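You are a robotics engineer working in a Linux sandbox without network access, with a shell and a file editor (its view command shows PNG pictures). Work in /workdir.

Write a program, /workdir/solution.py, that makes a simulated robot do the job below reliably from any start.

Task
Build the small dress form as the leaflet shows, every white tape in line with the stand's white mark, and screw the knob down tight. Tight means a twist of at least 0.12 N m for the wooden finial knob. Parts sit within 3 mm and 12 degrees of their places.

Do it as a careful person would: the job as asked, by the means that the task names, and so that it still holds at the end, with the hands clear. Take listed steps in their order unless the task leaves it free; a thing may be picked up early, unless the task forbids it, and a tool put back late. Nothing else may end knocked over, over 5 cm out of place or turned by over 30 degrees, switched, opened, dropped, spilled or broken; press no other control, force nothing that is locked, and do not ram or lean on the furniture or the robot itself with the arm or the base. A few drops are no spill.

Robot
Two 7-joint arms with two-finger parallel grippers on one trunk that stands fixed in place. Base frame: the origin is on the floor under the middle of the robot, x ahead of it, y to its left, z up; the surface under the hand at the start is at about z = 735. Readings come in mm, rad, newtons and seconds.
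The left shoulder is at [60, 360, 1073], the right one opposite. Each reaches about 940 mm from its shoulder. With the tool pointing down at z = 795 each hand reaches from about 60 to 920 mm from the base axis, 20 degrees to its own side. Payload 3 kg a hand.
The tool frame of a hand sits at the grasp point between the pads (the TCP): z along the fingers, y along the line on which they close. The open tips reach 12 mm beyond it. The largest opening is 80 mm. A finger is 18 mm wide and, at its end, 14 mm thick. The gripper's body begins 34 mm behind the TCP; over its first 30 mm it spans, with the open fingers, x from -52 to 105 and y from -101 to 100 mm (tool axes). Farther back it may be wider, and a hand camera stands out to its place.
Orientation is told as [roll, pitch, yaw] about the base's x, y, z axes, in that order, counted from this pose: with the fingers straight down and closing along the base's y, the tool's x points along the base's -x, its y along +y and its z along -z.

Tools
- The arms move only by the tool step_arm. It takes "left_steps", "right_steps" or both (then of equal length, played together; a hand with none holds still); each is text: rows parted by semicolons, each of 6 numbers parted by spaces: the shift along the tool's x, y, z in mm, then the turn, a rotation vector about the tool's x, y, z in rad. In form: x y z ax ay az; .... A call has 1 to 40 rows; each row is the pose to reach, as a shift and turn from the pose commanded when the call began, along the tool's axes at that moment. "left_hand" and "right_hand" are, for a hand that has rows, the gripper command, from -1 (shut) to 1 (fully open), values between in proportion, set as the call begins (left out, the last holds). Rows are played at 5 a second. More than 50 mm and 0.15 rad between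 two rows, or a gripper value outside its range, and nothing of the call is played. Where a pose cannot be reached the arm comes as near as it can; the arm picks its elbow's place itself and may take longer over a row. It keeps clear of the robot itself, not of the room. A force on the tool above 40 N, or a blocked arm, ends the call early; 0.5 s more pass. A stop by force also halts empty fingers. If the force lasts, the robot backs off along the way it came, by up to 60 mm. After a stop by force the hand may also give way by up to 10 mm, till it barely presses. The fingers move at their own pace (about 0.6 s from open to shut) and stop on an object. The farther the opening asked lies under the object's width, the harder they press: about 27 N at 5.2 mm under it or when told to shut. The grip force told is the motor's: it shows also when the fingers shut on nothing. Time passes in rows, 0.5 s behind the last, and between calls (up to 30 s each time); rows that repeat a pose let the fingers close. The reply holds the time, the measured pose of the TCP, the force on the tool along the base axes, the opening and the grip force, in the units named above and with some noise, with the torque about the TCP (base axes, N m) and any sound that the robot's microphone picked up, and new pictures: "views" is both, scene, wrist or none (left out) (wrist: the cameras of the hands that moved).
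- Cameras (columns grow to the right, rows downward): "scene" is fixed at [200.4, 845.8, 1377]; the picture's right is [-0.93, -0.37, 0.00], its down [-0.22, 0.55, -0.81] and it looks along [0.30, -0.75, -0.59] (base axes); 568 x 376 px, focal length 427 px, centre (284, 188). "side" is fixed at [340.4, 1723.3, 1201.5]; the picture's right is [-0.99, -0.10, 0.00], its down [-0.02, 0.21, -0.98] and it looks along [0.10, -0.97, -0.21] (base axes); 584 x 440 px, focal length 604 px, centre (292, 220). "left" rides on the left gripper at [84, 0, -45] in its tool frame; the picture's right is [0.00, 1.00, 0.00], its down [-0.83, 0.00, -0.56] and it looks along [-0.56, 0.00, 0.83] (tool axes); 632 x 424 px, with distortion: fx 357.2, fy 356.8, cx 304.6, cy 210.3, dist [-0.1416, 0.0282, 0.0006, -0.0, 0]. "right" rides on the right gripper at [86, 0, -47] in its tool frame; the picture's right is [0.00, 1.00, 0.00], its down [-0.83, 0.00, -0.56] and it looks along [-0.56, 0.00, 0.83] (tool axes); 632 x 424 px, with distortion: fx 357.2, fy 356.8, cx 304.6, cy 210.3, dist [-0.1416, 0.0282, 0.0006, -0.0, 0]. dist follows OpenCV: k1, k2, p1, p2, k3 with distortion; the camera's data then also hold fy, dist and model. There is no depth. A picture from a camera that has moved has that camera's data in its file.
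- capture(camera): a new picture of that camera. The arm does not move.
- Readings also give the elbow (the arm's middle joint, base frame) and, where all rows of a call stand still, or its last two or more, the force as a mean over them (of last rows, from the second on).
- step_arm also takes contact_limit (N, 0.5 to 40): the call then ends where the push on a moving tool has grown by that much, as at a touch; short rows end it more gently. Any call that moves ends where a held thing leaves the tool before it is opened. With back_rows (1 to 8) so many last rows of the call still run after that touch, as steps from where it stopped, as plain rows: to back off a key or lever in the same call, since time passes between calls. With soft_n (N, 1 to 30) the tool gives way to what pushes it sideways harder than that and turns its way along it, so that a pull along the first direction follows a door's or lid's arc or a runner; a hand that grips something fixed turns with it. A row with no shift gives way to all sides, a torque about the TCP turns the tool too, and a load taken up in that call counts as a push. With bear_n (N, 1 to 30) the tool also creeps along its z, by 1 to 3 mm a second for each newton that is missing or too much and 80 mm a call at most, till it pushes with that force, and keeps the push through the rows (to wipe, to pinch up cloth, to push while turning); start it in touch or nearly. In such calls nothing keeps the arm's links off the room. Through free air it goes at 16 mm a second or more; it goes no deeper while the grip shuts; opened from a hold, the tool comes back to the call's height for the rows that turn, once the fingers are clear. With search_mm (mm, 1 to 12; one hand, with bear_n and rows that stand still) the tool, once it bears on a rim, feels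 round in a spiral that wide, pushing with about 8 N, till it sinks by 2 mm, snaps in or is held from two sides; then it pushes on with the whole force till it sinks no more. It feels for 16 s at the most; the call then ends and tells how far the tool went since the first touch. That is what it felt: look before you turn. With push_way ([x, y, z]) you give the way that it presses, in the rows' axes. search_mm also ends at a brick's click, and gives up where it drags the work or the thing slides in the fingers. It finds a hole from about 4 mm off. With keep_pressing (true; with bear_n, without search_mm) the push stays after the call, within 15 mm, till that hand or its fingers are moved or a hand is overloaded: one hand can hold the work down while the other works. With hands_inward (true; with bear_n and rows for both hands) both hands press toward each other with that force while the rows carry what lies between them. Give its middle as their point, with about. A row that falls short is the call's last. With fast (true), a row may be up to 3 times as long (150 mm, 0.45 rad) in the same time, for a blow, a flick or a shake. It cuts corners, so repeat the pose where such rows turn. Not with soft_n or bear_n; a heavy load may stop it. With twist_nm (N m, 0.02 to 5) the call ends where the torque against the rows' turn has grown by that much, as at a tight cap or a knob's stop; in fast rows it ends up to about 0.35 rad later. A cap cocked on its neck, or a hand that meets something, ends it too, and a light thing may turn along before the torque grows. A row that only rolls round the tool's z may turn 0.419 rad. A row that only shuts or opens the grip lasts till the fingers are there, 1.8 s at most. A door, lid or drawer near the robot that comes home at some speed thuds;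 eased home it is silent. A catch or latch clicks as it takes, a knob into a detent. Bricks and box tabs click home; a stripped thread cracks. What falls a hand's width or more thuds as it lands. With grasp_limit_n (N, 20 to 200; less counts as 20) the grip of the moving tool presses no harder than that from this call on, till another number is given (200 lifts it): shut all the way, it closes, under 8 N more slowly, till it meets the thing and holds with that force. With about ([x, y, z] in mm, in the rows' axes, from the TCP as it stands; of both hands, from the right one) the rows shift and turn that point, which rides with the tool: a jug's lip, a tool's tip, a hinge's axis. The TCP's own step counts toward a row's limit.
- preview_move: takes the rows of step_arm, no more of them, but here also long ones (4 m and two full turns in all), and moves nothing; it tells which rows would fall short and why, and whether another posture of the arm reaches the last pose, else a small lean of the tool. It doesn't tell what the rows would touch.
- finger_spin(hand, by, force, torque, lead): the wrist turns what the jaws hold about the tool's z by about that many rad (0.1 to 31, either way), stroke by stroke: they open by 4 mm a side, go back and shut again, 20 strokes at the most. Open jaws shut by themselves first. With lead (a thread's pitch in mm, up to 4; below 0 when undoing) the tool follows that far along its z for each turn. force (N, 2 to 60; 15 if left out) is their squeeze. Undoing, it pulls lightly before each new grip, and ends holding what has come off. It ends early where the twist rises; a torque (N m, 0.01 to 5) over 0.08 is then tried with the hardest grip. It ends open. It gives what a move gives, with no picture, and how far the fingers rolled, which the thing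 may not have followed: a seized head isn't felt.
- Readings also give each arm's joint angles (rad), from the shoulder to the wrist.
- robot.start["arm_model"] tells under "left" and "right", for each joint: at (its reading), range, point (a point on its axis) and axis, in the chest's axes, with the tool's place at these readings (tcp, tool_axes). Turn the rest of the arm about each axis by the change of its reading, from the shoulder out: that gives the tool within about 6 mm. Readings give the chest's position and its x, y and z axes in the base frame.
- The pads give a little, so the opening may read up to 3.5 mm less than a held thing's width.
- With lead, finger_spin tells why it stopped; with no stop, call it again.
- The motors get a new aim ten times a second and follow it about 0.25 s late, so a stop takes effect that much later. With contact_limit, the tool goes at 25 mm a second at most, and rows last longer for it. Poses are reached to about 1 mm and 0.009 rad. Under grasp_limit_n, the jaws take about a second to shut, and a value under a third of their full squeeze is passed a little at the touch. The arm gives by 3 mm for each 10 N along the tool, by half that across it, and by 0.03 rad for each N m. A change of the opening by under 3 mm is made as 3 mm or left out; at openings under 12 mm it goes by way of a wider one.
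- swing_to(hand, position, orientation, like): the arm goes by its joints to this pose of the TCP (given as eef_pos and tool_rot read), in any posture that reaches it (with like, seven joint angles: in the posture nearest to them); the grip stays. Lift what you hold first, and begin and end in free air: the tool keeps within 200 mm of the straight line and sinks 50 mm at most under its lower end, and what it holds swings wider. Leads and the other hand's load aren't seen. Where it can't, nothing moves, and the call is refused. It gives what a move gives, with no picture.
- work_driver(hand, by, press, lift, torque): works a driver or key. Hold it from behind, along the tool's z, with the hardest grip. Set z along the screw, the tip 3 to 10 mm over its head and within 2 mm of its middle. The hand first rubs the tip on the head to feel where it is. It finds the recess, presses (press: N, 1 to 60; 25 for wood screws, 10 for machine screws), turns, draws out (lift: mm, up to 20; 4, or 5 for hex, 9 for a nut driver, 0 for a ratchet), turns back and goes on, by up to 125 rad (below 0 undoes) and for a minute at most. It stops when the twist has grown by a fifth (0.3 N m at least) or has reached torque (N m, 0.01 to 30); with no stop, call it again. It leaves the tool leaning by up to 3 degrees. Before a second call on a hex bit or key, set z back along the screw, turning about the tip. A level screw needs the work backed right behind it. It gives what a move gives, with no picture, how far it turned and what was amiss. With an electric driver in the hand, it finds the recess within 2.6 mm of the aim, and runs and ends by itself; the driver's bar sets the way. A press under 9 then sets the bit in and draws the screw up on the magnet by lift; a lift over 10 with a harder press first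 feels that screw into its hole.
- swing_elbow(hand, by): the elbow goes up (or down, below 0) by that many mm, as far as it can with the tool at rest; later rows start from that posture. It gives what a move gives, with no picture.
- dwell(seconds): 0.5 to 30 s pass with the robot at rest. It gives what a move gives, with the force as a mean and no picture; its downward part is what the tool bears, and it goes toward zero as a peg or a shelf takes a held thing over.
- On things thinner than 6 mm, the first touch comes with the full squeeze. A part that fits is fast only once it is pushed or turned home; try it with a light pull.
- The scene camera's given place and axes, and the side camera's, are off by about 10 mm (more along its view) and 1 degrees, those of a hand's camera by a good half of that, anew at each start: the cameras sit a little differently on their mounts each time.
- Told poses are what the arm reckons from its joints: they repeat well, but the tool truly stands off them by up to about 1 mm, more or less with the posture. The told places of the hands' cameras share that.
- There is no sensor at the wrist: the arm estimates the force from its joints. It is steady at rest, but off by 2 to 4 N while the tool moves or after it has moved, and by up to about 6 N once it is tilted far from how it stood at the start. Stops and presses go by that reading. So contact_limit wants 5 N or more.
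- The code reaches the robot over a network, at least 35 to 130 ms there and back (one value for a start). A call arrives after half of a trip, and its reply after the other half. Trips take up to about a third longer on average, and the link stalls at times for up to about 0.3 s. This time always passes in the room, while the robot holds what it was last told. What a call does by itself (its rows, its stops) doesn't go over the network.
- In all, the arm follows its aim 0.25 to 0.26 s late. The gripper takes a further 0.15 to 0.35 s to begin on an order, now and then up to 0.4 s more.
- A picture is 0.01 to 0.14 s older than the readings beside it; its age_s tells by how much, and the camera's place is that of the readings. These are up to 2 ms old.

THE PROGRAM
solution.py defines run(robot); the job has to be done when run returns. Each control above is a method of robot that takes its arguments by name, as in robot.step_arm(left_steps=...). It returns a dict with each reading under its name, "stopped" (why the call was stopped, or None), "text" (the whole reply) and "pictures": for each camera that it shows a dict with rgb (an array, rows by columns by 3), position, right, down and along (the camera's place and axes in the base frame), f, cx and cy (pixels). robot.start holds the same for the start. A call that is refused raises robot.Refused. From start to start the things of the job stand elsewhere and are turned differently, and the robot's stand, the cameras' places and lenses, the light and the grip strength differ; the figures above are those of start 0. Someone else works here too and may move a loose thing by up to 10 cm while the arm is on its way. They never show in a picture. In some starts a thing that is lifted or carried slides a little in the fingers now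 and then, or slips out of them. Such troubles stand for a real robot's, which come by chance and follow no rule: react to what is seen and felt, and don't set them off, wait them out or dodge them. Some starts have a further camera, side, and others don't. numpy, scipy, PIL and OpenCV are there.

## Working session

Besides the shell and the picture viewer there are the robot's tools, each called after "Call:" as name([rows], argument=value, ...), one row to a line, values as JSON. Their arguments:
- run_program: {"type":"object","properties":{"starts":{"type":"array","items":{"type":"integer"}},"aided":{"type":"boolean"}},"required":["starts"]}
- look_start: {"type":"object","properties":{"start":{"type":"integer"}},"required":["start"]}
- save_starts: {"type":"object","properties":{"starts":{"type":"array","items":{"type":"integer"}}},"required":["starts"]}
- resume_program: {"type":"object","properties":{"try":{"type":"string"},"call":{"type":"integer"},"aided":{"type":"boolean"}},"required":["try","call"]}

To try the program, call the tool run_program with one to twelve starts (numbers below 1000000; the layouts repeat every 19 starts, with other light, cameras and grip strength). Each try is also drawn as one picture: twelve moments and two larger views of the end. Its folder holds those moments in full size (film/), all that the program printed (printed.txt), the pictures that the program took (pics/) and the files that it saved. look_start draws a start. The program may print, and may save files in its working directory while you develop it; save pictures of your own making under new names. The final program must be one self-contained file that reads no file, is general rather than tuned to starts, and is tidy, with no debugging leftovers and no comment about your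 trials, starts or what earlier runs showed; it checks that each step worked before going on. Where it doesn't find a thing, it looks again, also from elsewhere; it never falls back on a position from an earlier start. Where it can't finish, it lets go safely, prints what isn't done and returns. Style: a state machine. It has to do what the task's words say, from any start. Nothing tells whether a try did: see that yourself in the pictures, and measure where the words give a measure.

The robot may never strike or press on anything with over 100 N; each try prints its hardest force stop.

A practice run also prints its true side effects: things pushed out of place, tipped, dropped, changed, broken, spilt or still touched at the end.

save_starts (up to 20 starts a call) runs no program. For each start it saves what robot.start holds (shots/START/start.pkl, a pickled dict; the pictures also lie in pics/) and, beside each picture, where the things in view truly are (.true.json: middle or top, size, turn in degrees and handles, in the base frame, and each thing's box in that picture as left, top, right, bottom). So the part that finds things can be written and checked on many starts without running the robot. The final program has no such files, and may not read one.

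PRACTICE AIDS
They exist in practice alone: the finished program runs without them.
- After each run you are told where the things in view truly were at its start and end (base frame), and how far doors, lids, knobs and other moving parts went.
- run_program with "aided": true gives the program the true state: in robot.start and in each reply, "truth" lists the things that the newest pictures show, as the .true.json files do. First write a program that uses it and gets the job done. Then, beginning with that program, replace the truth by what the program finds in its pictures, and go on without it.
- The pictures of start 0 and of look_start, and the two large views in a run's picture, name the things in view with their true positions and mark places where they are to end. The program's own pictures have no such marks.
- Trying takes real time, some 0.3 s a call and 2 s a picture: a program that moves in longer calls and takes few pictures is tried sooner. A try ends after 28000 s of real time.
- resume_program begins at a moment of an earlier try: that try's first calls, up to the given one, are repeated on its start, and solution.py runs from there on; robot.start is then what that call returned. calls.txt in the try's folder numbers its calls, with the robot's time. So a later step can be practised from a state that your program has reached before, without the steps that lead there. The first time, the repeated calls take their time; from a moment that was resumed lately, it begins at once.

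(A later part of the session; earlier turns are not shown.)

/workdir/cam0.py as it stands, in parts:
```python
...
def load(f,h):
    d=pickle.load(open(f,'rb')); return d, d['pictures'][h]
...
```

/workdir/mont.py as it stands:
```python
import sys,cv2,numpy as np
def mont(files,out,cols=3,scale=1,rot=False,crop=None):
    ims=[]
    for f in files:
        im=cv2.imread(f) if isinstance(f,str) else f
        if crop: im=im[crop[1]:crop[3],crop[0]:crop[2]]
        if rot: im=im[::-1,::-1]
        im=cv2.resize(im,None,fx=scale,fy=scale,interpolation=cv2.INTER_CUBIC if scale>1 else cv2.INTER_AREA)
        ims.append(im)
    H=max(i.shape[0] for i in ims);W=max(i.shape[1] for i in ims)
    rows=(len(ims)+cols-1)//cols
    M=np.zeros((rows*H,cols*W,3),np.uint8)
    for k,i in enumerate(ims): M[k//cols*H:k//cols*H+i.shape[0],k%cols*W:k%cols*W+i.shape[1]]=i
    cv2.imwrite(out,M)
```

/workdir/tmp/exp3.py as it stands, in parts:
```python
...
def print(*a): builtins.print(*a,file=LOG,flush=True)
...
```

```bash
cd /workdir; cat src/20_vision.py src/30_find.py
```

```text
# ---------------------------------------------------------------- pictures

class View:
    """One picture of a hand camera, with what is needed to measure in it."""

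    def __init__(self, picture, camera):
        self.camera, self.rgb = camera, picture["rgb"]
        self.told = frame(picture["position"], np.c_[picture["right"], picture["down"], picture["along"]])
        self.focal = np.array([picture["f"], picture.get("fy", picture["f"])])
        self.centre = np.array([picture["cx"], picture["cy"]])
        self.dist = np.array(picture.get("dist", [0.0] * 5), float)
        self.hidden = np.zeros(self.rgb.shape[:2], np.uint8)
        self.layers = self.level = None

    @property
    def pose(self):
        return self.told @ self.camera.correction

    def local(self, points):
        pose = self.pose
        return (points - pose[:3, 3]) @ pose[:3, :3]

    def pixels(self, local):
        xy = local[..., :2] / np.maximum(local[..., 2:], 1.0)
        r2 = np.minimum((xy ** 2).sum(-1, keepdims=True), 2.5)
        k1, k2, p1, p2, k3 = self.dist
        skew = np.array([p2, p1])
        bent = xy * (1 + r2 * (k1 + r2 * (k2 + r2 * k3)) + 2 * (xy @ skew)[..., None]) + r2 * skew
        return bent * self.focal + self.centre

    def project(self, points):
        return self.pixels(self.local(np.asarray(points, float)))

    def rays(self, pixels):
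        matrix = np.array([[self.focal[0], 0, self.centre[0]], [0, self.focal[1], self.centre[1]], [0, 0, 1]])
        xy = cv2.undistortPoints(np.array(pixels, float).reshape(-1, 1, 2), matrix, self.dist)[:, 0]
        return np.c_[xy, np.ones(len(xy))] @ self.pose[:3, :3].T

    def on_level(self, pixels, z):
        """Where the pixels' rays meet the level z; rays that point upward end far away."""
        rays, eye = self.rays(pixels), self.pose[:3, 3]
        return eye + rays * ((z - eye[2]) / np.minimum(rays[:, 2], -0.02))[:, None]

    def scale(self, point):
        """Pixels per mm at a point."""
        return self.focal[0] / max(self.local(np.asarray(point, float))[2], 30.0)

    def hide(self, points, margin=3):
        """Marks the pixels behind a convex body as not to be measured."""
        hull = cv2.convexHull(np.clip(self.project(points), -2000, 2000).astype(np.int32))
        cv2.fillConvexPoly(self.hidden, hull, 1)
        cv2.polylines(self.hidden, [hull], True, 1, 2 * margin)

    def shows(self, pixels, border=3):
        rows, columns = self.hidden.shape
        inside = np.all((pixels >= border) & (pixels < np.array([columns, rows]) - border), -1)
        u, v = np.clip(pixels, 0, [columns - 1, rows - 1]).astype(int).T
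        return inside & (self.hidden[v, u] == 0)

    def sample(self, pixels):
        """Lab colour and balanced RGB at an array of pixels."""
        if self.layers is None:
            rgb = cv2.GaussianBlur(self.rgb.astype(np.float32), (0, 0), 0.6) * self.camera.balance
            self.layers = cv2.cvtColor(np.clip(rgb / 255, 0, 1), cv2.COLOR_RGB2Lab), rgb
        if pixels is None:
            return self.layers
        where = np.atleast_3d(pixels).astype(np.float32) if pixels.ndim == 3 else pixels[None].astype(np.float32)
        found = [cv2.remap(layer, where, None, cv2.INTER_LINEAR, borderMode=cv2.BORDER_REPLICATE)
                 for layer in self.layers]
        return found if pixels.ndim == 3 else [layer[0] for layer in found]


class Camera:
    """What is learnt about a hand camera: its colour balance and how it really sits on its mount."""

    def __init__(self):
        self.correction = np.eye(4)
        self.balance = np.ones(3, np.float32)

    def balance_on(self, views):
        """The board is the coolest grey of any size in the pictures."""
        small = [cv2.resize(view.rgb[:300], None, fx=1 / 8, fy=1 / 8, interpolation=cv2.INTER_AREA) for view in views]
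        rgb = np.concatenate([image.reshape(-1, 3) for image in small]).astype(float)
        rgb = rgb[(rgb.min(1) > 30) & (rgb.max(1) < 240)]
        tint = np.log(rgb / rgb[:, 1:2])
        warmth = tint[:, 0] - tint[:, 2]
        low, high = np.percentile(warmth, [5, 25])
        self.balance = np.exp(-np.median(tint[(warmth >= low) & (warmth <= high)], 0)).astype(np.float32)
        for view in views:
            view.layers = None


def ramp(value, low, high):
    return np.clip((value - low) / (high - low), 0, 1)


def hue_and_saturation(rgb):
    hsv = cv2.cvtColor(np.atleast_3d(rgb) if rgb.ndim == 3 else rgb[None], cv2.COLOR_RGB2HSV).reshape(rgb.shape)
    return hsv[..., 0], hsv[..., 1] * hsv[..., 2] / (hsv[..., 2] + 8)


def likeness(rgb, colour):
    """How much colours look like a part's, from 0 to 1. A colour of None is black."""
    hue, saturation = hue_and_saturation(rgb)
    if colour is None:
        return ramp(saturation, 0.45, 0.3)
    wanted, width, palest, richest = colour
    return (ramp(np.abs((hue - wanted + 180) % 360 - 180), 1.6 * width, width)
            * ramp(saturation, 0.6 * palest, 1.2 * palest) * ramp(saturation, richest + 0.08, richest))


# ---------------------------------------------------------------- fitting shapes to pictures

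Match = namedtuple("Match", "thing view points normals pixels weights kinds")
FREE = np.array([30, 30, 10, 0.35, 0.35, 1.0])
FLAT = np.array([30, 30, 0.2, 0.002, 0.002, 1.0])
MOUNT = np.array([10, 10, 12, 0.015, 0.015, 0.015])
STEPS = np.arange(-20, 21)
SLOPE = np.array([(STEPS - at) * np.exp(-0.5 * ((STEPS - at) / 1.8) ** 2) for at in STEPS[5:-5]]) / 3.24
INSIDE = np.array([(STEPS < at - 1) & (STEPS >= at - 5) for at in STEPS[5:-5]]) / 4.0
OUTSIDE = INSIDE[::-1, ::-1]


class Thing:
    """A shape at a pose. A soft thing in the fingers is squashed along an axis of its own."""

    def __init__(self, shape, pose, spread=FREE):
        self.shape, self.pose = shape, pose
        self.expected, self.spread = pose, spread
        self.squash, self.squash_axis = 0.0, None
        self.support, self.matches = 0.0, []

    def stretch(self, points):
        """How far each point moves when the thing is squashed flat."""
        if self.squash_axis is None:
            return np.zeros_like(points)
        return -np.outer((points - self.shape.middle) @ self.squash_axis, self.squash_axis)

    def place(self, points):
        return apply(self.pose, points + self.squash * self.stretch(points))

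    @property
    def middle(self):
        return apply(self.pose, self.shape.middle)

    @property
    def hull(self):
        return self.place(self.shape.points)

    def match(self, view, reach):
        """Looks for the shape's edges in the view, up to reach pixels across where they should be."""
        eye = apply(inverse(self.pose), view.pose[:3, 3])
        groups = self.shape.edges(eye, lambda points: view.project(self.place(points)))
        points, ways = (np.concatenate([group[i] for group in groups]) for i in (0, 1))
        kinds = np.concatenate([np.full(len(group[0]), group[2]) for group in groups])
        pixels = view.project(self.place(points))
        along = view.project(self.place(points + 0.02 * ways / norm(ways)[:, None])) - pixels
        normals = along[:, ::-1] * [-1, 1] / (norm(along)[:, None] + 1e-9)
        keep = view.shows(pixels)
        if keep.sum() < 8:
            return None
        points, kinds, pixels, normals = points[keep], kinds[keep], pixels[keep], normals[keep]
        step = max(0.5, reach / 14)
        lab, rgb = view.sample(pixels[:, None] + step * STEPS[:, None] * normals[:, None])
        rise = SLOPE @ lab
        strength = norm(rise * [0.7, 1, 1])
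        like = likeness(rgb, self.shape.colour)
        inside, outside = like @ INSIDE.T, like @ OUTSIDE.T
        kind = kinds[:, None]
        strength = np.select([kind == OUTLINE, kind == CREASE, kind == PLAIN, kind == DARK],
                             [strength * (0.2 + inside) * (1.3 - outside) / 1.56, strength * inside, strength,
                              np.maximum(rise[..., 0], 0) * (0.2 + outside)], np.maximum(-rise[..., 0], 0))
        peaks = (strength[:, 1:-1] >= strength[:, :-2]) & (strength[:, 1:-1] > strength[:, 2:])
        nearness = np.exp(-0.5 * (step * STEPS[6:-6] / reach) ** 2)
        score = np.sqrt(strength[:, 1:-1]) * peaks * nearness
        best, rows = score.argmax(1) + 1, np.arange(len(score))
        pure = np.where(kind >= DARK, np.abs(rise[..., 0]), norm(rise * [0.7, 1, 1]))
        before, peak, after = (pure[rows, best + i] for i in (-1, 0, 1))
        fine = np.clip(0.5 * (after - before) / np.maximum(2 * peak - before - after, 1e-3), -1, 1)
        found = pixels + (step * (STEPS[5:-5][best] + fine))[:, None] * normals
        weights = ramp(strength[rows, best], 0.6, 5.0) * (score.max(1) > 0) * view.shows(found)
        if reach > 4:
            weights *= (kinds != CREASE) & (kinds != PLAIN)
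        return Match(self, view, points, normals, found, weights, kinds)


def misses(match):
    """How far, in pixels, each of the model's edge points is from the edge found for it."""
    return np.einsum("ij,ij->i", match.view.project(match.thing.place(match.points)) - match.pixels, match.normals)


def adjust(matches, things, cameras, tolerance):
    """One robust Gauss-Newton step on the things' poses and squash and on the cameras' mounts."""
    first = {id(item): 7 * i for i, item in enumerate([*things, *cameras])}
    hessian, slope = np.zeros((7 * len(first),) * 2), np.zeros(7 * len(first))
    for item in [*things, *cameras]:
        if isinstance(item, Camera):
            drift, spread = offset(item.correction, np.eye(4)), MOUNT
        else:
            drift, spread = offset(item.pose, item.expected), item.spread
        own = first[id(item)] + np.arange(7)
        hessian[own, own] += np.r_[spread, 0.2] ** -2.0
        slope[own[:6]] += drift / spread ** 2
    for match in matches:
        thing, view, miss = match.thing, match.view, misses(match)
        world = thing.place(match.points)
        local = view.local(world)
        here = view.pixels(local)
        pull = np.stack([((view.pixels(local + 0.01 * axis) - here) * match.normals).sum(1) / 0.01
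                         for axis in np.eye(3)], 1)
        push = pull @ view.pose[:3, :3].T
        blocks = [push, np.cross(world - thing.pose[:3, 3], push),
                  (push * (thing.stretch(match.points) @ thing.pose[:3, :3].T)).sum(1)]
        own = first[id(thing)] + np.arange(7)
        if id(view.camera) in first:
            axes = view.camera.correction[:3, :3].T
            blocks += [-pull @ axes, -np.cross(local, pull) @ axes]
            own = np.r_[own, first[id(view.camera)] + np.arange(6)]
        jacobian = np.column_stack(blocks)
        weights = match.weights / (1 + (miss / tolerance) ** 2) ** 2 / (2 * tolerance) ** 2
        hessian[np.ix_(own, own)] += jacobian.T @ (jacobian * weights[:, None])
        slope[own] += jacobian.T @ (weights * miss)
    step = -np.linalg.solve(hessian, slope)
    for item in [*things, *cameras]:
        own = step[first[id(item)]:][:7]
        if isinstance(item, Camera):
            item.correction = nudged(item.correction, own)
        else:
            item.pose, item.squash = nudged(item.pose, own), np.clip(item.squash + own[6], 0, 0.45)


def fit(sightings, reach, cameras=()):
    """Fits things to the views that show them, from up to reach mm off; sightings are (thing, view) pairs.

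    Each thing's support becomes the share of its edge points that lie on an edge in the pictures.
    """
    things = list({id(thing): thing for thing, _ in sightings}.values())
    spans = [max(reach * view.scale(thing.middle), 2.0) for thing, view in sightings]
    levels = int(np.ceil(np.log(max(spans) / 2) / np.log(1.6)))
    for level in [0, *range(levels + 1), levels]:
        now = [max(span / 1.6 ** level, 2.0) for span in spans]
        matches = [match for (thing, view), span in zip(sightings, now) if (match := thing.match(view, span))]
        for _ in range(3):
            adjust(matches, things, cameras, 0.45 * np.median(now))
    for thing in things:
        thing.matches = [match for match in matches if match.thing is thing]
        scores = [(np.sqrt(m.weights) * ramp(np.abs(misses(m)), 1.8, 0.9))[m.kinds != CREASE] for m in thing.matches]
        thing.support = np.concatenate(scores).mean() if sum(map(len, scores)) >= 20 else 0.0


# ---------------------------------------------------------------- finding things

CELL, LEVEL = 2.5, BOARD_Z + 15
GRID_X, GRID_Y = np.arange(180, 950, CELL), np.arange(-900, 900, CELL)
GRID = np.stack(np.meshgrid(GRID_X, GRID_Y, indexing="ij"), -1)


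def from_above(view, z):
    """The view's colours laid out on the level z over GRID, and where it shows that level."""
    points = np.dstack([GRID, np.full(GRID.shape[:2], z)])
    local = view.local(points)
    pixels = view.pixels(local)
    seen = view.shows(pixels.reshape(-1, 2), 1).reshape(GRID.shape[:2])
    seen &= (norm(local[..., :2]) < 1.4 * local[..., 2]) & (norm(local) < 2.0 * (view.pose[2, 3] - z))
    return view.sample(pixels)[1], seen


def band_mean(values, seen, inner, outer):
    """Mean of the seen cells between two radii round each cell, and the share of them that is seen."""
    reach = int(outer / CELL)
    radius = CELL * np.hypot(*np.mgrid[-reach:reach + 1, -reach:reach + 1])
    kernel = ((radius >= inner) & (radius <= outer)).astype(np.float32)
    share = cv2.filter2D(seen.astype(np.float32), -1, kernel / kernel.sum())
    return cv2.filter2D((values * seen).astype(np.float32), -1, kernel / kernel.sum()) / (share + 1e-3), share


def guesses(view, shape, allowed, most=3):
    """Rough poses of blobs that have the shape's colour and size, the likeliest first."""
    rgb, seen = view.level
    length, width = shape.size[:2]
    if shape.colour is None:
        grey = rgb.max(-1)
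        like = ramp(grey / np.median(grey[seen & allowed]), 0.8, 0.5) * likeness(rgb, None)
    else:
        like = likeness(rgb, shape.colour)
    body, share = band_mean(like, seen, 0, 0.45 * width)
    score = body - band_mean(like, seen, 0.5 * length + 8, 0.5 * length + 18)[0]
    if shape is NECK:
        wall = band_mean(rgb[..., 1], seen, 8, 12)[0]
        hole = ramp(band_mean(rgb[..., 1], seen, 0, 4)[0] / (wall + 1), 0.9, 0.4)
        score = 0.5 * score + hole * band_mean(like, seen, 8, 12)[0]
    score = cv2.GaussianBlur(score * (share > 0.7) * allowed, (0, 0), 0.12 * width / CELL)
    for _ in range(most):
        peak = np.unravel_index(score.argmax(), score.shape)
        if score[peak] < 0.22:
            return
        near = norm(GRID - GRID[peak]) < 0.5 * length + 12
        score[near] = 0
        centre, yaw = GRID[peak], 0.0
        if shape.taped:
            mass = (like * seen)[near] + 1e-6
            centre = np.average(GRID[near], 0, mass)
            axis = np.linalg.eigh(np.cov(GRID[near].T, aweights=mass))[1][:, 1]
            yaw = np.arctan2(axis[1], axis[0])
        middle = view.on_level(view.project([*centre, LEVEL]), BOARD_Z + 0.6 * shape.height)[0]
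        yield upright([*middle[:2], BOARD_Z], yaw)


def tape_contrast(thing, view):
    """How much whiter it is where the tape should be than beside it."""
    spots = thing.shape.tape + np.array([[x, y, 0] for x in (0, -8, 8) for y in (-1.5, 0, 1.5)])
    pixels = view.project(thing.place(spots))
    if not view.shows(pixels).all():
        return 0.0
    white = view.sample(pixels)[1].min(1).reshape(3, 3).mean(1)
    return float(1 - white[1:].max() / (white[0] + 1))


def face_front(thing, views, yaws):
    """Turns a thing about its middle by the one of these angles that puts its tape on white."""
    def turned(yaw):
        centre = frame(thing.shape.middle)
        return Thing(thing.shape, thing.pose @ centre @ upright((0, 0, 0), yaw) @ inverse(centre), thing.spread)
    return max(map(turned, yaws), key=lambda option: sum(tape_contrast(option, view) for view in views))


def locate(shape, pose, views, reach, spread=FLAT):
    """Fits the shape to the views from a rough pose."""
    thing = Thing(shape, pose, spread)
    fit([(thing, view) for view in views], reach)
    if shape.tape is not None:
        thing = face_front(thing, views, np.arange(0, 360, 180 if shape.taped else 3) * DEGREE)
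        fit([(thing, view) for view in views], 4)
    return thing


def in_sight(view, point):
    return view.shows(view.project([point]), 8)[0] and norm(view.local(point)) < 2.0 * (view.pose[2, 3] - point[2])


def find_board(views):
    """Pose of the middle of the grey board, with its length along y."""
    grey, count = np.zeros((2, *GRID.shape[:2]), np.float32)
    for view in views:
        rgb, seen = from_above(view, BOARD_Z)
        rgb = cv2.blur(rgb, (3, 3)) + 1
        grey += seen * ramp(np.abs(np.log(rgb[..., 0] / rgb[..., 2]) - 0.01), 0.11, 0.04) * (rgb[..., 1] > 40)
        count += seen
    grey /= np.maximum(count, 1)
    best = None
    for yaw in np.arange(-12, 13, 1.0) * DEGREE:
        steps = CELL * np.arange(-110, 111), CELL * np.arange(-205, 206)
        local = np.abs(np.stack(np.meshgrid(*steps, indexing="ij"), -1) @ turn(yaw * UP)[:2, :2])
        outside = (local - BOARD_SIZE / 2).max(-1)
        kernel = np.where(outside < 0, np.where(outside > -25, 1.0, 0.2), -1.0 * (outside < 25))
        score = cv2.filter2D(grey, -1, kernel.astype(np.float32), borderType=cv2.BORDER_CONSTANT)
        peak = np.unravel_index(score.argmax(), score.shape)
        if best is None or score[peak] > best[0]:
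            best = score[peak], upright([*GRID[peak], BOARD_Z], yaw)
    return best[1]


def beyond(board, xy):
    """How far points are outside the board's edge; negative on the board."""
    return (np.abs((np.asarray(xy) - board[:2, 3]) @ board[:2, :2]) - BOARD_SIZE / 2).max(-1)


def find_leaflet(views, board, things):
    """Points on the leaflet, which leans back from the front of the print that is seen behind the board."""
    local = (GRID - board[:2, 3]) @ board[:2, :2]
    behind = (local[..., 0] > BOARD_SIZE[0] / 2 + 12) & (np.abs(local[..., 1]) < BOARD_SIZE[1] / 2 + 40)
    for thing in things:
        behind &= norm(GRID - thing.middle[:2]) > thing.shape.size[0] / 2 + 25
    ink = np.zeros(GRID.shape[:2], bool)
    for view in views:
        rgb, seen = from_above(view, TABLE_Z)
        image = np.clip(rgb, 0, 255).astype(np.uint8)
        darker = (1 - (image + 1.0) / (cv2.medianBlur(image, 21) + 1.0)).max(-1) > 0.25
        ink |= darker & behind & (cv2.erode(seen.astype(np.uint8), np.ones((5, 5), np.uint8)) > 0)
    count, labels = cv2.connectedComponents(cv2.dilate(ink.astype(np.uint8), np.ones((17, 17), np.uint8)))
    sizes = np.bincount(labels[ink], minlength=count)
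    if sizes.max() < 150:
        return np.empty((0, 3))
    cells = np.argwhere(ink & (labels == sizes.argmax()))[:, ::-1].astype(np.int32)
    sheet = cv2.fillConvexPoly(np.zeros(ink.shape, np.uint8), cv2.convexHull(cells), 1)
    sheet = cv2.dilate(sheet, np.ones((7, 13), np.uint8))
    front = [(GRID_X[sheet[:, j].argmax()], GRID_Y[j]) for j in np.flatnonzero(sheet.any(0))[::5]]
    return np.array([[x + 0.45 * rise, y, TABLE_Z + rise] for x, y in front for rise in range(0, 281, 14)])


def colour_share(thing, view):
    """How much of the thing's face has its colour."""
    skin = thing.shape.skin[-1 if thing.shape.flat_top else len(thing.shape.skin) // 2, ::3]
    pixels = view.project(thing.place(skin * [0.75, 0.75, 1]))
    return likeness(view.sample(pixels)[1], thing.shape.colour).mean()


def merit(thing, views):
    """How well a fitted thing agrees with the views, from 0 to 1."""
    return thing.support * min(1.0, 0.3 + np.mean([colour_share(thing, view) for view in views]))


def sightings_in(view, shapes, allowed):
    """Every likely place of each shape in one view."""
    view.level = from_above(view, LEVEL)
    found = [locate(shape, pose, [view], 10) for shape in shapes for pose in guesses(view, shape, allowed)]
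    return [thing for thing in found if merit(thing, [view]) > 0.4]


def agree(sightings):
    """For each shape the sightings of the place that the views speak for most; no two share a place."""
    groups = []
    for view, thing in sightings:
        group = [(other_view, other) for other_view, other in sightings
                 if other.shape is thing.shape and apart(other.pose, thing.pose) < 30]
        views = {seen_in for seen_in, _ in sightings if in_sight(seen_in, thing.middle)} | {view}
        total = sum(merit(other, [other_view]) ** 3 for other_view, other in group)
        groups.append((total / (len(views) + 0.5), merit(thing, [view]), thing, group))
    chosen = {}
    for _, _, thing, group in sorted(groups, key=lambda entry: entry[:2], reverse=True):
        if thing.shape not in chosen and all(apart(thing.pose, other.pose) > 22 for other, _ in chosen.values()):
            chosen[thing.shape] = thing, group
    return chosen


def lies_flat(pose):
    return tilt_of(pose) < 4 * DEGREE and abs(pose[2, 3] - BOARD_Z) < 2.5


def calibrate(chosen, cameras):
    """Finds the cameras' mounts together with the places of the things they saw."""
    things, matches, pairs = [], [], []
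    for best, group in chosen.values():
        thing = Thing(best.shape, best.pose, FLAT)
        things.append(thing)
        for view, other in group:
            if abs(wrap(yaw_of(other.pose) - yaw_of(best.pose))) < 15 * DEGREE:
                matches += [match._replace(thing=thing) for match in other.matches]
                pairs.append((thing, view))
    for tolerance in (20, 12, 7, 4, 2, 1, 1):
        adjust(matches, things, cameras, tolerance)
    for thing in things:
        if thing.shape in ORDER[:-1]:
            trial = Thing(thing.shape, thing.pose)
            fit([(trial, view) for other, view in pairs if other is thing], 4)
            if not lies_flat(trial.pose) and trial.support > 0.5:
                thing.pose, thing.spread = trial.pose, FREE
    fit(pairs, 2, cameras)
    return {thing.shape: thing for thing in things}
```

```bash
cd /workdir; cat dev.py kin0.py lib0.py tmp/t_survey.py tmp/collect_survey.py
```

```text
import pickle,glob,sys
def src(*names):
    g={}
    code=''.join(open(f).read() for f in sorted(glob.glob('/workdir/src/*.py')) if not names or f.split('/')[-1][:2] in names)
    exec(compile(code,'src','exec'),g); return g
import cv2,numpy as np
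from mont import mont
def overlay(view,matches,centre,r,size=460,flip=True):
    s=size/2/r; M=np.array([[s,0,size/2-centre[0]*s],[0,s,size/2-centre[1]*s]])
    im=cv2.warpAffine(view.rgb,M,(size,size),flags=cv2.INTER_CUBIC)[...,::-1].copy()
    for m in matches:
        if m is None or m.view is not view: continue
        P=view.project(m.thing.place(m.points))
        for p,q,w in zip(P,m.pixels,m.weights):
            a=tuple(np.round((M@np.r_[p,1])*16).astype(int)); b=tuple(np.round((M@np.r_[q,1])*16).astype(int))
            cv2.circle(im,a,24,(0,255,0) if w>0.5 else (0,255,255) if w>0.1 else (0,0,255),-1,cv2.LINE_AA,4)
            if w>0.1: cv2.line(im,a,b,(255,0,255),1,cv2.LINE_AA,4)
    return im[::-1,::-1].copy() if flip else im
TN={'column':'turned column','neck':'cream felt neck','neck cap':'brass neck cap','knob':'wooden finial knob','stand':'iron dress form stand'}
def truth_of(T,name):
    n=TN.get(name,name.replace(' slice',' felt slice')); r=[t for t in T if t['name']==n]; return r[0] if r else None
def all_truth(k):
    import json
    T={}
    for f in glob.glob(f'/workdir/shots/{k}/pics/*.true.json'):
        d=json.load(open(f)); d=d if isinstance(d,list) else [v for v in d.values() if isinstance(v,list)][0]
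        for t in d: T[t['name']]=t
    return list(T.values())
import numpy as np,pickle,re,cv2
from scipy.spatial.transform import Rotation as Rot
R0=np.diag([-1.,1.,-1.])
def rot_of(rpy): return Rot.from_euler('xyz',rpy).as_matrix()@R0
def rod(v): return cv2.Rodrigues(np.asarray(v,float))[0]
class Kin:
    def __init__(s,start,h):
        m=start['arm_model'][h]; A=np.array(start['chest axes']).T; c=np.array(start['chest position'])
        s.at=np.array(m['at']); s.lim=np.array(m['range']); s.P=np.array(m['point'])@A.T+c; s.A=np.array(m['axis'])@A.T
        s.tcp=A@m['tcp']+c; s.R=A@np.array(m['tool_axes']).T
    def fk(s,q):
        R=np.eye(3); t=np.zeros(3); P=[];A=[]
        for p,a,d in zip(s.P,s.A,q-s.at):
            P.append(R@p+t); A.append(R@a); Q=rod(a*d); t=t+R@(p-Q@p); R=R@Q
        return np.array(P),np.array(A),R@s.tcp+t,R@s.R
    def step(s,q,p,R,n=4):
        for _ in range(n):
            P,A,t,Rt=s.fk(q); J=np.r_[np.cross(A,t-P).T/1000,A.T]; e=np.r_[(p-t)/1000,cv2.Rodrigues(R@Rt.T)[0].ravel()]
            q=np.clip(q+J.T@np.linalg.solve(J@J.T+1e-5*np.eye(6),e),s.lim[:,0],s.lim[:,1])
        return q
    def follow(s,q,p,R,n=10):
        _,_,p0,Ra=s.fk(q); w=Rot.from_matrix(Ra.T@R).as_rotvec()
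        for i in range(1,n+1): q=s.step(q,p0+(p-p0)*i/n,Ra@rod(w*i/n))
        return q
if __name__=='__main__':
    st=pickle.load(open('shots/0/start.pkl','rb')); K={h:Kin(st,h) for h in('left','right')}; last={}
    for l in open('runs/004_start0/printed.txt'):
        if not l.startswith('go'): continue
        h=l.split()[1]; q=np.array(eval(l.split(' q ')[1].split(']')[0]+']'))
        P,A,t,R=K[h].fk(q)
        if h in last and np.abs(q-last[h]).max()>0.1:
            qs=K[h].follow(last[h],t,R); P2=K[h].fk(qs)[0]
            print(h,t.round(),'dq',np.abs(qs-q).max().round(2),'elbow',P[3].round(),(P2[3]-P[3]).round(),'wrist',(P2[5]-P[5]).round())
        last[h]=q
import numpy as np, cv2, pickle
from scipy.spatial.transform import Rotation as Rot
R0=np.diag([-1.,1.,-1.])
def rot_of(rpy): return Rot.from_euler('xyz',rpy).as_matrix()@R0
def yawR(deg,pitch=0): return rot_of([0,np.radians(pitch),np.radians(deg)])
class B:
    def __init__(s,robot):
        s.r=robot; s.last=dict(robot.start); s.n=0
        s.cmd={h:s.pose(h) for h in ('left','right')}
    def upd(s,rep):
        s.last.update(rep); return rep
    def pose(s,h): return np.array(s.last[h+'_eef_pos'],float), rot_of(s.last[h+'_tool_rot'])
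    def rows(s,h,p,R,step=45,astep=0.14):
        p0,Rc=s.cmd[h]
        d=Rc.T@(np.array(p,float)-p0); w=Rot.from_matrix(Rc.T@R).as_rotvec()
        n=int(max(1,np.ceil(np.linalg.norm(d)/step),np.ceil(np.linalg.norm(w)/astep)))
        return [np.r_[d,w]*(i+1)/n for i in range(n)]
    def txt(s,rows): return '; '.join(' '.join('%.5f'%v for v in r) for r in rows)
    def go(s,h,p,R,step=45,hold=0,**kw):
        rows=s.rows(h,p,R,step); rows+= [rows[-1]]*hold
        rep=s.upd(s.r.step_arm(**{h+'_steps':s.txt(rows)},**kw))
        q,Rq=s.pose(h)
        s.cmd[h]=(np.array(p,float),R) if not rep['stopped'] else (q,Rq)
        print('go',h,np.round(p,1),'err',np.round(q-p,2),np.round(Rot.from_matrix(Rq@R.T).as_rotvec(),4),'F',rep[h+'_wrist_force'],'T',rep[h+'_wrist_torque'],'w',rep[h+'_width'],'stop',rep['stopped'],'t',rep['time'],'q',rep[h+'_joint angles'],[l for l in rep['text'].split('\n') if 'heard' in l])
        return rep
    def shot(s,c,name):
        rep=s.upd(s.r.capture(camera=c))
        p=rep['pictures'][c]
        d=dict(s.last); d['pictures']={c:p}
        pickle.dump(d,open(name+'.pkl','wb'))
        return p
import sys,time; sys.path.insert(0,'.')
from dev import *
globals().update(src('00','10','20','30'))
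ims=[]; out={}
for k in map(int,sys.argv[1:]):
    T=all_truth(k); t0=time.time(); cams={}; V={}; RV={}
    for h in('left','right'):
        cam=cams[h]=Camera(); ld=lambda n: View(pickle.load(open(f'runs/005_start{k}/{h}_{n}.pkl','rb'))['pictures'][h],cam)
        V[h]=[ld(f's{i}') for i in range(4)]; RV[h]=[ld(f'r{i}') for i in range(3)]; cam.balance_on(V[h])
        for v in V[h]+RV[h]: v.hidden[325:]=1
    SV=V['left']+V['right']; board=find_board(SV); tb=truth_of(T,'dress form project board')
    allowed=beyond(board,GRID)<70; ST=Stand()
    S=[(v,t) for v in SV+RV['left']+RV['right'] for t in sightings_in(v,[ST,*ORDER],allowed)]
    ch=agree(S); t1=time.time(); things=calibrate(ch,list(cams.values())); t2=time.time()
    print(k,'board',(board[:2,3]-tb['centre'][:2]).round(),round(yaw_of(board)/DEGREE-tb['yaw']-90),'t',round(t1-t0),round(t2-t1),*[(offset(c.correction,np.eye(4))*[1,1,1,57.3,57.3,57.3]).round(2) for c in cams.values()])
    line=[]
    for sh in [ST,*ORDER]:
        t=truth_of(T,sh.name)
        if sh not in things: line.append('MISSING '+sh.name); continue
        th=things[sh]; e=th.middle[:2]-t['centre'][:2]; ye=wrap(yaw_of(th.pose)-np.radians(t['yaw']))/DEGREE if sh.tape is not None else 0
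        if norm(e)>1.3 or abs(ye)>1.5 or t['tilt'] or tilt_of(th.pose)>.02 or sh is ST or th.support<.75: line.append(f"{sh.name} e{e.round(1)} y{ye:.1f} tilt {tilt_of(th.pose)/DEGREE:.0f}/{t['tilt']} s{th.support:.2f} n{len(ch[sh][1])}")
    print('   ',' | '.join(line))
    for v in SV: v.hide(np.r_[things[ST].hull,things[ST].place(np.array([[0,0,256.]]))],4)
    L=find_leaflet(SV,board,things.values()); tl=truth_of(T,'dress form leaflet')
    tl=tl or dict(yaw=-90,centre=[0,0],size=0); a=np.radians(tl['yaw']); loc=(L[L[:,2]==735][:,:2]-tl['centre'][:2])@np.array([[np.cos(a),-np.sin(a)],[np.sin(a),np.cos(a)]]) if len(L) else np.zeros((1,2))
    print('    leaflet along',loc[:,0].min().round(),loc[:,0].max().round(),'front',np.percentile(loc[:,1],[0,25,50,75,100]).round(),tl['size'])
    out[k]={h:(c.correction,c.balance) for h,c in cams.items()}
    ims+= [overlay(v,things[ST].matches,v.project(things[ST].place(np.array([0,0,150.]))),165,470) for v in RV['left'][:2]+RV['right'][1:]]
pickle.dump(out,open('tmp/cal.pkl','wb'))
mont(ims[:12],'tmp/m.png',cols=4)
import numpy as np, cv2, pickle
from scipy.spatial.transform import Rotation as Rot
R0=np.diag([-1.,1.,-1.])
def rot_of(rpy): return Rot.from_euler('xyz',rpy).as_matrix()@R0
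def yawR(deg,pitch=0): return rot_of([0,np.radians(pitch),np.radians(deg)])
class B:
    def __init__(s,robot):
        s.r=robot; s.last=dict(robot.start); s.n=0
        s.cmd={h:s.pose(h) for h in ('left','right')}
    def upd(s,rep):
        s.last.update(rep); return rep
    def pose(s,h): return np.array(s.last[h+'_eef_pos'],float), rot_of(s.last[h+'_tool_rot'])
    def rows(s,h,p,R,step=45,astep=0.14):
        p0,Rc=s.cmd[h]
        d=Rc.T@(np.array(p,float)-p0); w=Rot.from_matrix(Rc.T@R).as_rotvec()
        n=int(max(1,np.ceil(np.linalg.norm(d)/step),np.ceil(np.linalg.norm(w)/astep)))
        return [np.r_[d,w]*(i+1)/n for i in range(n)]
    def txt(s,rows): return '; '.join(' '.join('%.5f'%v for v in r) for r in rows)
    def go(s,h,p,R,step=45,hold=0,**kw):
        rows=s.rows(h,p,R,step); rows+= [rows[-1]]*hold
        rep=s.upd(s.r.step_arm(**{h+'_steps':s.txt(rows)},**kw))
        q,Rq=s.pose(h)
        s.cmd[h]=(np.array(p,float),R) if not rep['stopped'] else (q,Rq)
        print('go',h,np.round(p,1),'err',np.round(q-p,2),np.round(Rot.from_matrix(Rq@R.T).as_rotvec(),4),'F',rep[h+'_wrist_force'],'T',rep[h+'_wrist_torque'],'w',rep[h+'_width'],'stop',rep['stopped'],'t',rep['time'],'q',rep[h+'_joint angles'],[l for l in rep['text'].split('\n') if 'heard' in l])
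        return rep
    def shot(s,c,name):
        rep=s.upd(s.r.capture(camera=c))
        p=rep['pictures'][c]
        d=dict(s.last); d['pictures']={c:p}
        pickle.dump(d,open(name+'.pkl','wb'))
        return p
def run(robot):
    b=B(robot)
    T={t['name']:t for t in robot.start['truth']}
    pickle.dump(robot.start,open('start.pkl','wb'))
    def cam_pose(c,yaw,pitch,roll=0):
        R=rot_of(np.radians([roll,pitch,yaw])); return np.array(c)-R@[85,0,-47],R
    for h in ('left','right'):
        p,R=b.cmd[h]; b.go(h,[p[0],p[1],1130],R)
    b.go('right',[420,-340,1130],yawR(0))
    for h,s in (('left',1),('right',-1)):
        for i,(x,y,roll) in enumerate([(420,90,0),(600,90,0),(600,320,10),(420,320,10)]):
            b.go(h,*cam_pose([x,s*y,1207],0,24,s*roll),hold=1); b.shot(h,'%s_s%d'%(h,i))
        c=np.array([t for t in b.last['truth']+list(T.values()) if 'stand' in t['name']][0]['centre'])
        for i,yaw in enumerate((35,-45,-125)):
            R=yawR(s*yaw)
            if i==0: b.go(h,np.r_[c[:2],1090]+R@[-25,0,0],R)
            b.go(h,np.r_[c[:2],1040]+R@[-25,0,0],R,hold=1); b.shot(h,'%s_r%d'%(h,i))
        b.go(h,np.r_[c[:2],1090],yawR(s*-45))
        b.go(h,[420,s*350,1130],yawR(0))
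    p,R=b.pose('right'); q=b.last['right_joint angles']
    print(robot.swing_to(hand='right',position=[450,-300,1100],orientation=[0,0,0.5],like=[q[0]-0.5,q[1],q[2]+0.5,q[3],0.3,q[5],q[6]-0.5])['text'])
```

```bash
cd /workdir; cat tmp/exp1.py; echo ------; cat tmp/exp3.py; cat tmp/v3.py mont.py; ls runs/006_start0 | head -80 | tr '\n' ' '; python -c "
import pickle
s=pickle.load(open('shots/0/start.pkl','rb'))
print(s.keys()); print(s['arm_model']['left'])"
```

```text
NAMES=['column','purple','blue','teal','green','yellow','orange','red','pink','felt neck','neck cap','knob']
HOLE={'purple':(-1.9,-1.1),'blue':(-0.2,-2),'teal':(1,-.8),'green':(1,-.5),'yellow':(-1.2,4.7),'orange':(.2,5.2),'red':(0,4.9),'pink':(1.6,1.4)}
GZ={'column':772,'knob':760}
LOG=open('log.txt','w')
import builtins
def print(*a): builtins.print(*a,file=LOG,flush=True)
def find(T,n): return [t for t in T if n in t['name']][0]
def turn_go(b,h,p,y0,y1):
    n=int(abs(y1-y0)//150)+1; p0=b.cmd[h][0]
    for i in range(1,n+1): b.go(h,p0+(np.array(p)-p0)*i/n,yawR(y0+(y1-y0)*i/n))
def run(robot):
    b=B(robot); T=robot.start['truth']; S=find(T,'stand'); sc=np.array(S['centre'][:2]); home={}
    for h,s in (('left',1),('right',-1)):
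        p,R=b.cmd[h]; b.go(h,[p[0],p[1],1100],R); b.go(h,[420,s*380,1100],yawR(0),hold=1); home[h]=b.last[h+'_joint angles']
    for n in NAMES:
        t=find(T,n); c=np.array(t['centre'][:2],float); h='left' if c[1]>0 else 'right'; s=1 if h=='left' else -1
        if n in HOLE:
            a=np.radians(t['yaw']); c=c+HOLE[n][0]*np.array([np.cos(a),np.sin(a)])
            off=HOLE[n][1]
            best=None
            for f in (0,180):
                y0=(s*(t['yaw']+f)+270)%360-270; y1=(s*(S['yaw']+f)+270)%360-270
                cost=max(abs(y0+90),abs(y1+90))
                if best is None or cost<best[0]: best=(cost,s*y0,s*y1,f)
            _,y0,y1,f=best
            hole=np.array([-np.sin(a),np.cos(a)])*off; a2=np.radians(S['yaw']); hole2=np.array([-np.sin(a2),np.cos(a2)])*off
        else: y0=y1=(-90*s if n in('felt neck','neck cap','knob') else 0); hole2=np.zeros(2)
        print('=====',n,h,y0,y1)
        gz=GZ.get(n,754.5); back=6 if n in HOLE else 0
        R=yawR(y0); g=np.r_[c,gz]+R@[-back,0,0]
        turn_go(b,h,np.r_[g[:2],1100],0,y0)
        b.go(h,g+[0,0,40],R); b.go(h,g,R,step=15,hold=2)
        b.go(h,g,R,hold=8,**{h+'_hand':-1}); b.shot(h,n+'_a')
        b.go(h,np.r_[g[:2],1060],R)
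        R=yawR(y1); q=np.r_[sc-hole2,997+gz-741+6]+R@[-back,0,0]
        turn_go(b,h,np.r_[q[:2],1060],y0,y1)
        b.go(h,q,R,step=15,hold=2); b.shot(h,n+'_b')
        if n=='knob': break
        b.go(h,q-[0,0,26 if n!='neck cap' else 20],R,step=3,contact_limit=6); b.shot(h,n+'_c')
        if b.last['stopped'] or b.cmd[h][0][2]>q[2]-15:
            rep=b.upd(robot.step_arm(**{h+'_steps':'0 0 0 0 0 0;'*4+'0 0 0 0 0 0'},bear_n=5,search_mm=4)); print(rep['text']); b.cmd[h]=b.pose(h); b.shot(h,n+'_d')
        p=b.cmd[h][0]
        b.go(h,p,R,hold=6,**{h+'_hand':1}); b.go(h,np.r_[p[:2],1060],R); b.shot(h,n+'_e')
        print([(t['name'],t['centre'],t['yaw']) for t in b.last['truth'] if n in t['name'] or 'stand' in t['name']])
        b.upd(robot.swing_to(hand=h,position=[420,s*380,1100],orientation=[0,0,0],like=home[h])); b.cmd[h]=(np.array([420,s*380,1100.]),yawR(0))
------

NAMES=['column','purple','blue','teal','green','yellow','orange','red','pink','felt neck','neck cap','knob']
HOLE={'purple':(-1.9,-1.1),'blue':(-0.2,-2),'teal':(1,-.8),'green':(1,-.5),'yellow':(-1.2,4.7),'orange':(.2,5.2),'red':(0,4.9),'pink':(1.6,1.4)}
W={'column':34,'purple':55,'blue':55,'teal':50,'green':43,'yellow':49,'orange':54,'red':54,'pink':47,'felt neck':26,'neck cap':32,'knob':27}
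OFF={'column':(0,3,0,0),'purple':(0,1.5,0,0),'blue':(0,-2.2,0,0),'teal':(3.5,0,0,0),'green':(0,0,10,0),'yellow':(0,0,0,6),'orange':(0,3,0,0),'red':(0,0,-18,0),'pink':(0,0,0,0),'felt neck':(4,0,0,0),'neck cap':(1.5,0,0,0),'knob':(1.5,0,0,0)}
GZ={'column':772,'knob':760}
LOG=open('log.txt','w')
import builtins
def print(*a): builtins.print(*a,file=LOG,flush=True)
def find(T,n): return [t for t in T if n in t['name']][0]
def turn_go(b,h,p,y0,y1):
    n=int(abs(y1-y0)//150)+1; p0=b.cmd[h][0]
    for i in range(1,n+1): b.go(h,p0+(np.array(p)-p0)*i/n,yawR(y0+(y1-y0)*i/n))
def run(robot):
    b=B(robot); T=robot.start['truth']; S=find(T,'stand'); sc=np.array(S['centre'][:2]); home={}
    for h,s in (('left',1),('right',-1)):
        p,R=b.cmd[h]; b.go(h,[p[0],p[1],1100],R); b.go(h,[420,s*380,1100],yawR(0),hold=1); home[h]=b.last[h+'_joint angles']
    for n in NAMES:
        t=find(T,n); c=np.array(t['centre'][:2],float); h='left' if c[1]>0 else 'right'; s=1 if h=='left' else -1
        if n in HOLE:
            a=np.radians(t['yaw']); c=c+HOLE[n][0]*np.array([np.cos(a),np.sin(a)])
            off=HOLE[n][1]
            best=None
            for f in (0,180):
                y0=(s*(t['yaw']+f)+270)%360-270; y1=(s*(S['yaw']+f)+270)%360-270
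                cost=max(abs(y0+90),abs(y1+90))
                if best is None or cost<best[0]: best=(cost,s*y0,s*y1,f)
            _,y0,y1,f=best
            hole=np.array([-np.sin(a),np.cos(a)])*off; a2=np.radians(S['yaw']); hole2=np.array([-np.sin(a2),np.cos(a2)])*off
        else: y0=y1=(-90*s if n in('felt neck','neck cap','knob') else 0); hole2=np.zeros(2)
        print('=====',n,h,y0,y1)
        gz=GZ.get(n,754.5); back=6 if n in HOLE else 0
        R=yawR(y0); g=np.r_[c,gz]+R@[-back,0,0]
        turn_go(b,h,np.r_[g[:2],1100],0,y0)
        b.go(h,g+[0,0,40],R,**{h+'_hand':(W[n]+12)/40-1}); b.go(h,g,R,step=4,hold=2,contact_limit=8)
        b.go(h,g,R,hold=8,grasp_limit_n=20,**{h+'_hand':(W[n]-6)/40-1}); print('GRIP',W[n],b.last[h+'_width'],b.last[h+'_gripper_force'],b.last[h+'_wrist_force'],b.last['stopped']); b.shot(h,n+'_a')
        b.go(h,np.r_[g[:2],1060],R)
        R=yawR(y1); q=np.r_[sc-hole2,997+gz-741+5]+R@[-back,0,0]
        turn_go(b,h,np.r_[q[:2],1060],y0,y1)
        for k in (1,0.5,0):
            o=np.array(OFF[n])*k; D=Rot.from_rotvec(R@np.radians([0,o[3],o[2]])).as_matrix(); piv=np.r_[sc,1000]
            q2=piv+D@(q-piv)+R@[o[0],o[1],0]
            b.go(h,q2,D@R,step=15,hold=2); b.shot(h,n+'_b%d'%(2*k))
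            b.go(h,q2-[0,0,{'neck cap':16,'knob':12}.get(n,27)],D@R,step=2,contact_limit=5); b.shot(h,n+'_c%d'%(2*k))
            z=b.last[h+'_eef_pos'][2]
            print('THREAD',o,'depth',round(q2[2]-5-z,1),bool(b.last['stopped']),b.last[h+'_width'],b.last[h+'_wrist_force'],[(t['centre'],t['yaw'],t['tilt']) for t in b.last['truth'] if n in t['name'] or 'stand' in t['name']])
            if q2[2]-5-z>(6 if n!='knob' else 2.5): break
            b.go(h,b.cmd[h][0]+[0,0,10],D@R)
        R=D@R
        p=b.cmd[h][0]
        b.go(h,p,R,hold=6,**{h+'_hand':1}); b.go(h,np.r_[p[:2],1060],R); b.shot(h,n+'_e')
        print('END',[(t['name'],t['centre'],t['yaw']) for t in b.last['truth'] if n in t['name'] or 'stand' in t['name']])
        b.upd(robot.swing_to(hand=h,position=[420,s*380,1100],orientation=[0,0,0],like=home[h])); b.cmd[h]=(np.array([420,s*380,1100.]),yawR(0))
import sys; sys.path.insert(0,'.')
from cam0 import *; from mont import mont
ims=[]
for f in sys.argv[3:]:
    d=pickle.load(open(sys.argv[1]+'/'+f+'.pkl','rb')); p=list(d['pictures'].values())[0]; ims.append(p['rgb'][::-1,::-1,::-1].copy())
mont(ims,'tmp/m.png',cols=int(sys.argv[2]))
import sys,cv2,numpy as np
def mont(files,out,cols=3,scale=1,rot=False,crop=None):
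    ims=[]
    for f in files:
        im=cv2.imread(f) if isinstance(f,str) else f
        if crop: im=im[crop[1]:crop[3],crop[0]:crop[2]]
        if rot: im=im[::-1,::-1]
        im=cv2.resize(im,None,fx=scale,fy=scale,interpolation=cv2.INTER_CUBIC if scale>1 else cv2.INTER_AREA)
        ims.append(im)
    H=max(i.shape[0] for i in ims);W=max(i.shape[1] for i in ims)
    rows=(len(ims)+cols-1)//cols
    M=np.zeros((rows*H,cols*W,3),np.uint8)
    for k,i in enumerate(ims): M[k//cols*H:k//cols*H+i.shape[0],k%cols*W:k%cols*W+i.shape[1]]=i
    cv2.imwrite(out,M)
blue_a.pkl blue_b.pkl blue_c.pkl blue_e.pkl calls.txt column_a.pkl column_b.pkl column_c.pkl column_e.pkl felt neck_a.pkl felt neck_b.pkl felt neck_c.pkl felt neck_e.pkl film film.png green_a.pkl green_b.pkl green_c.pkl green_e.pkl knob_a.pkl knob_b.pkl log.txt neck cap_a.pkl neck cap_b.pkl neck cap_c.pkl neck cap_e.pkl orange_a.pkl orange_b.pkl orange_c.pkl orange_e.pkl pics pink_a.pkl pink_b.pkl pink_c.pkl pink_d.pkl pink_e.pkl printed.txt purple_a.pkl purple_b.pkl purple_c.pkl purple_e.pkl red_a.pkl red_b.pkl red_c.pkl red_e.pkl solution.py teal_a.pkl teal_b.pkl teal_c.pkl teal_e.pkl yellow_a.pkl yellow_b.pkl yellow_c.pkl yellow_d.pkl yellow_e.pkl dict_keys(['stopped', 'text', 'time', 'left_eef_pos', 'left_tool_rot', 'left_wrist_force', 'left_wrist_torque', 'left_width', 'left_gripper_force', 'left_joint angles', 'left_elbow', 'right_eef_pos', 'right_tool_rot', 'right_wrist_force', 'right_wrist_torque', 'right_width', 'right_gripper_force', 'right_joint angles', 'right_elbow', 'chest position', 'chest axes', 'pictures', 'arm_model'])
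{'at': [0.15848, -0.2159, 0.12444, 2.48971, 0.03473, 0.86568, 0.25901], 'range': [[-2.86234, 2.86234], [-1.72788, 1.72788], [-2.86234, 2.86234], [0.10472, 3.03687], [-2.86234, 2.86234], [-0.57596, 3.12414], [-3.64774, 2.07694]], 'point': [[60.0, 360.0, 0.0], [60.0, 360.0, 0.0], [-6.8, 370.7, 308.7], [70.5, 347.9, 326.2], [404.4, 257.0, 140.3], [404.4, 257.0, 140.3], [489.5, 234.6, 33.4]], 'axis': [[0.0, 0.0, -1.0], [0.1579, 0.9875, 0.0], [0.2115, -0.0338, -0.9768], [0.2764, 0.9607, 0.0266], [-0.7368, 0.1941, 0.6476], [0.2548, 0.967, 0.0002], [-0.0007, 0.0, 1.0]], 'slides': [False, False, False, False, False, False, False], 'tcp': [489.6, 234.6, -66.6], 'tool_axes': [[-1.0, -0.0014, -0.0007], [-0.0014, 1.0, 0.0], [0.0007, 0.0, -1.0]]}
```

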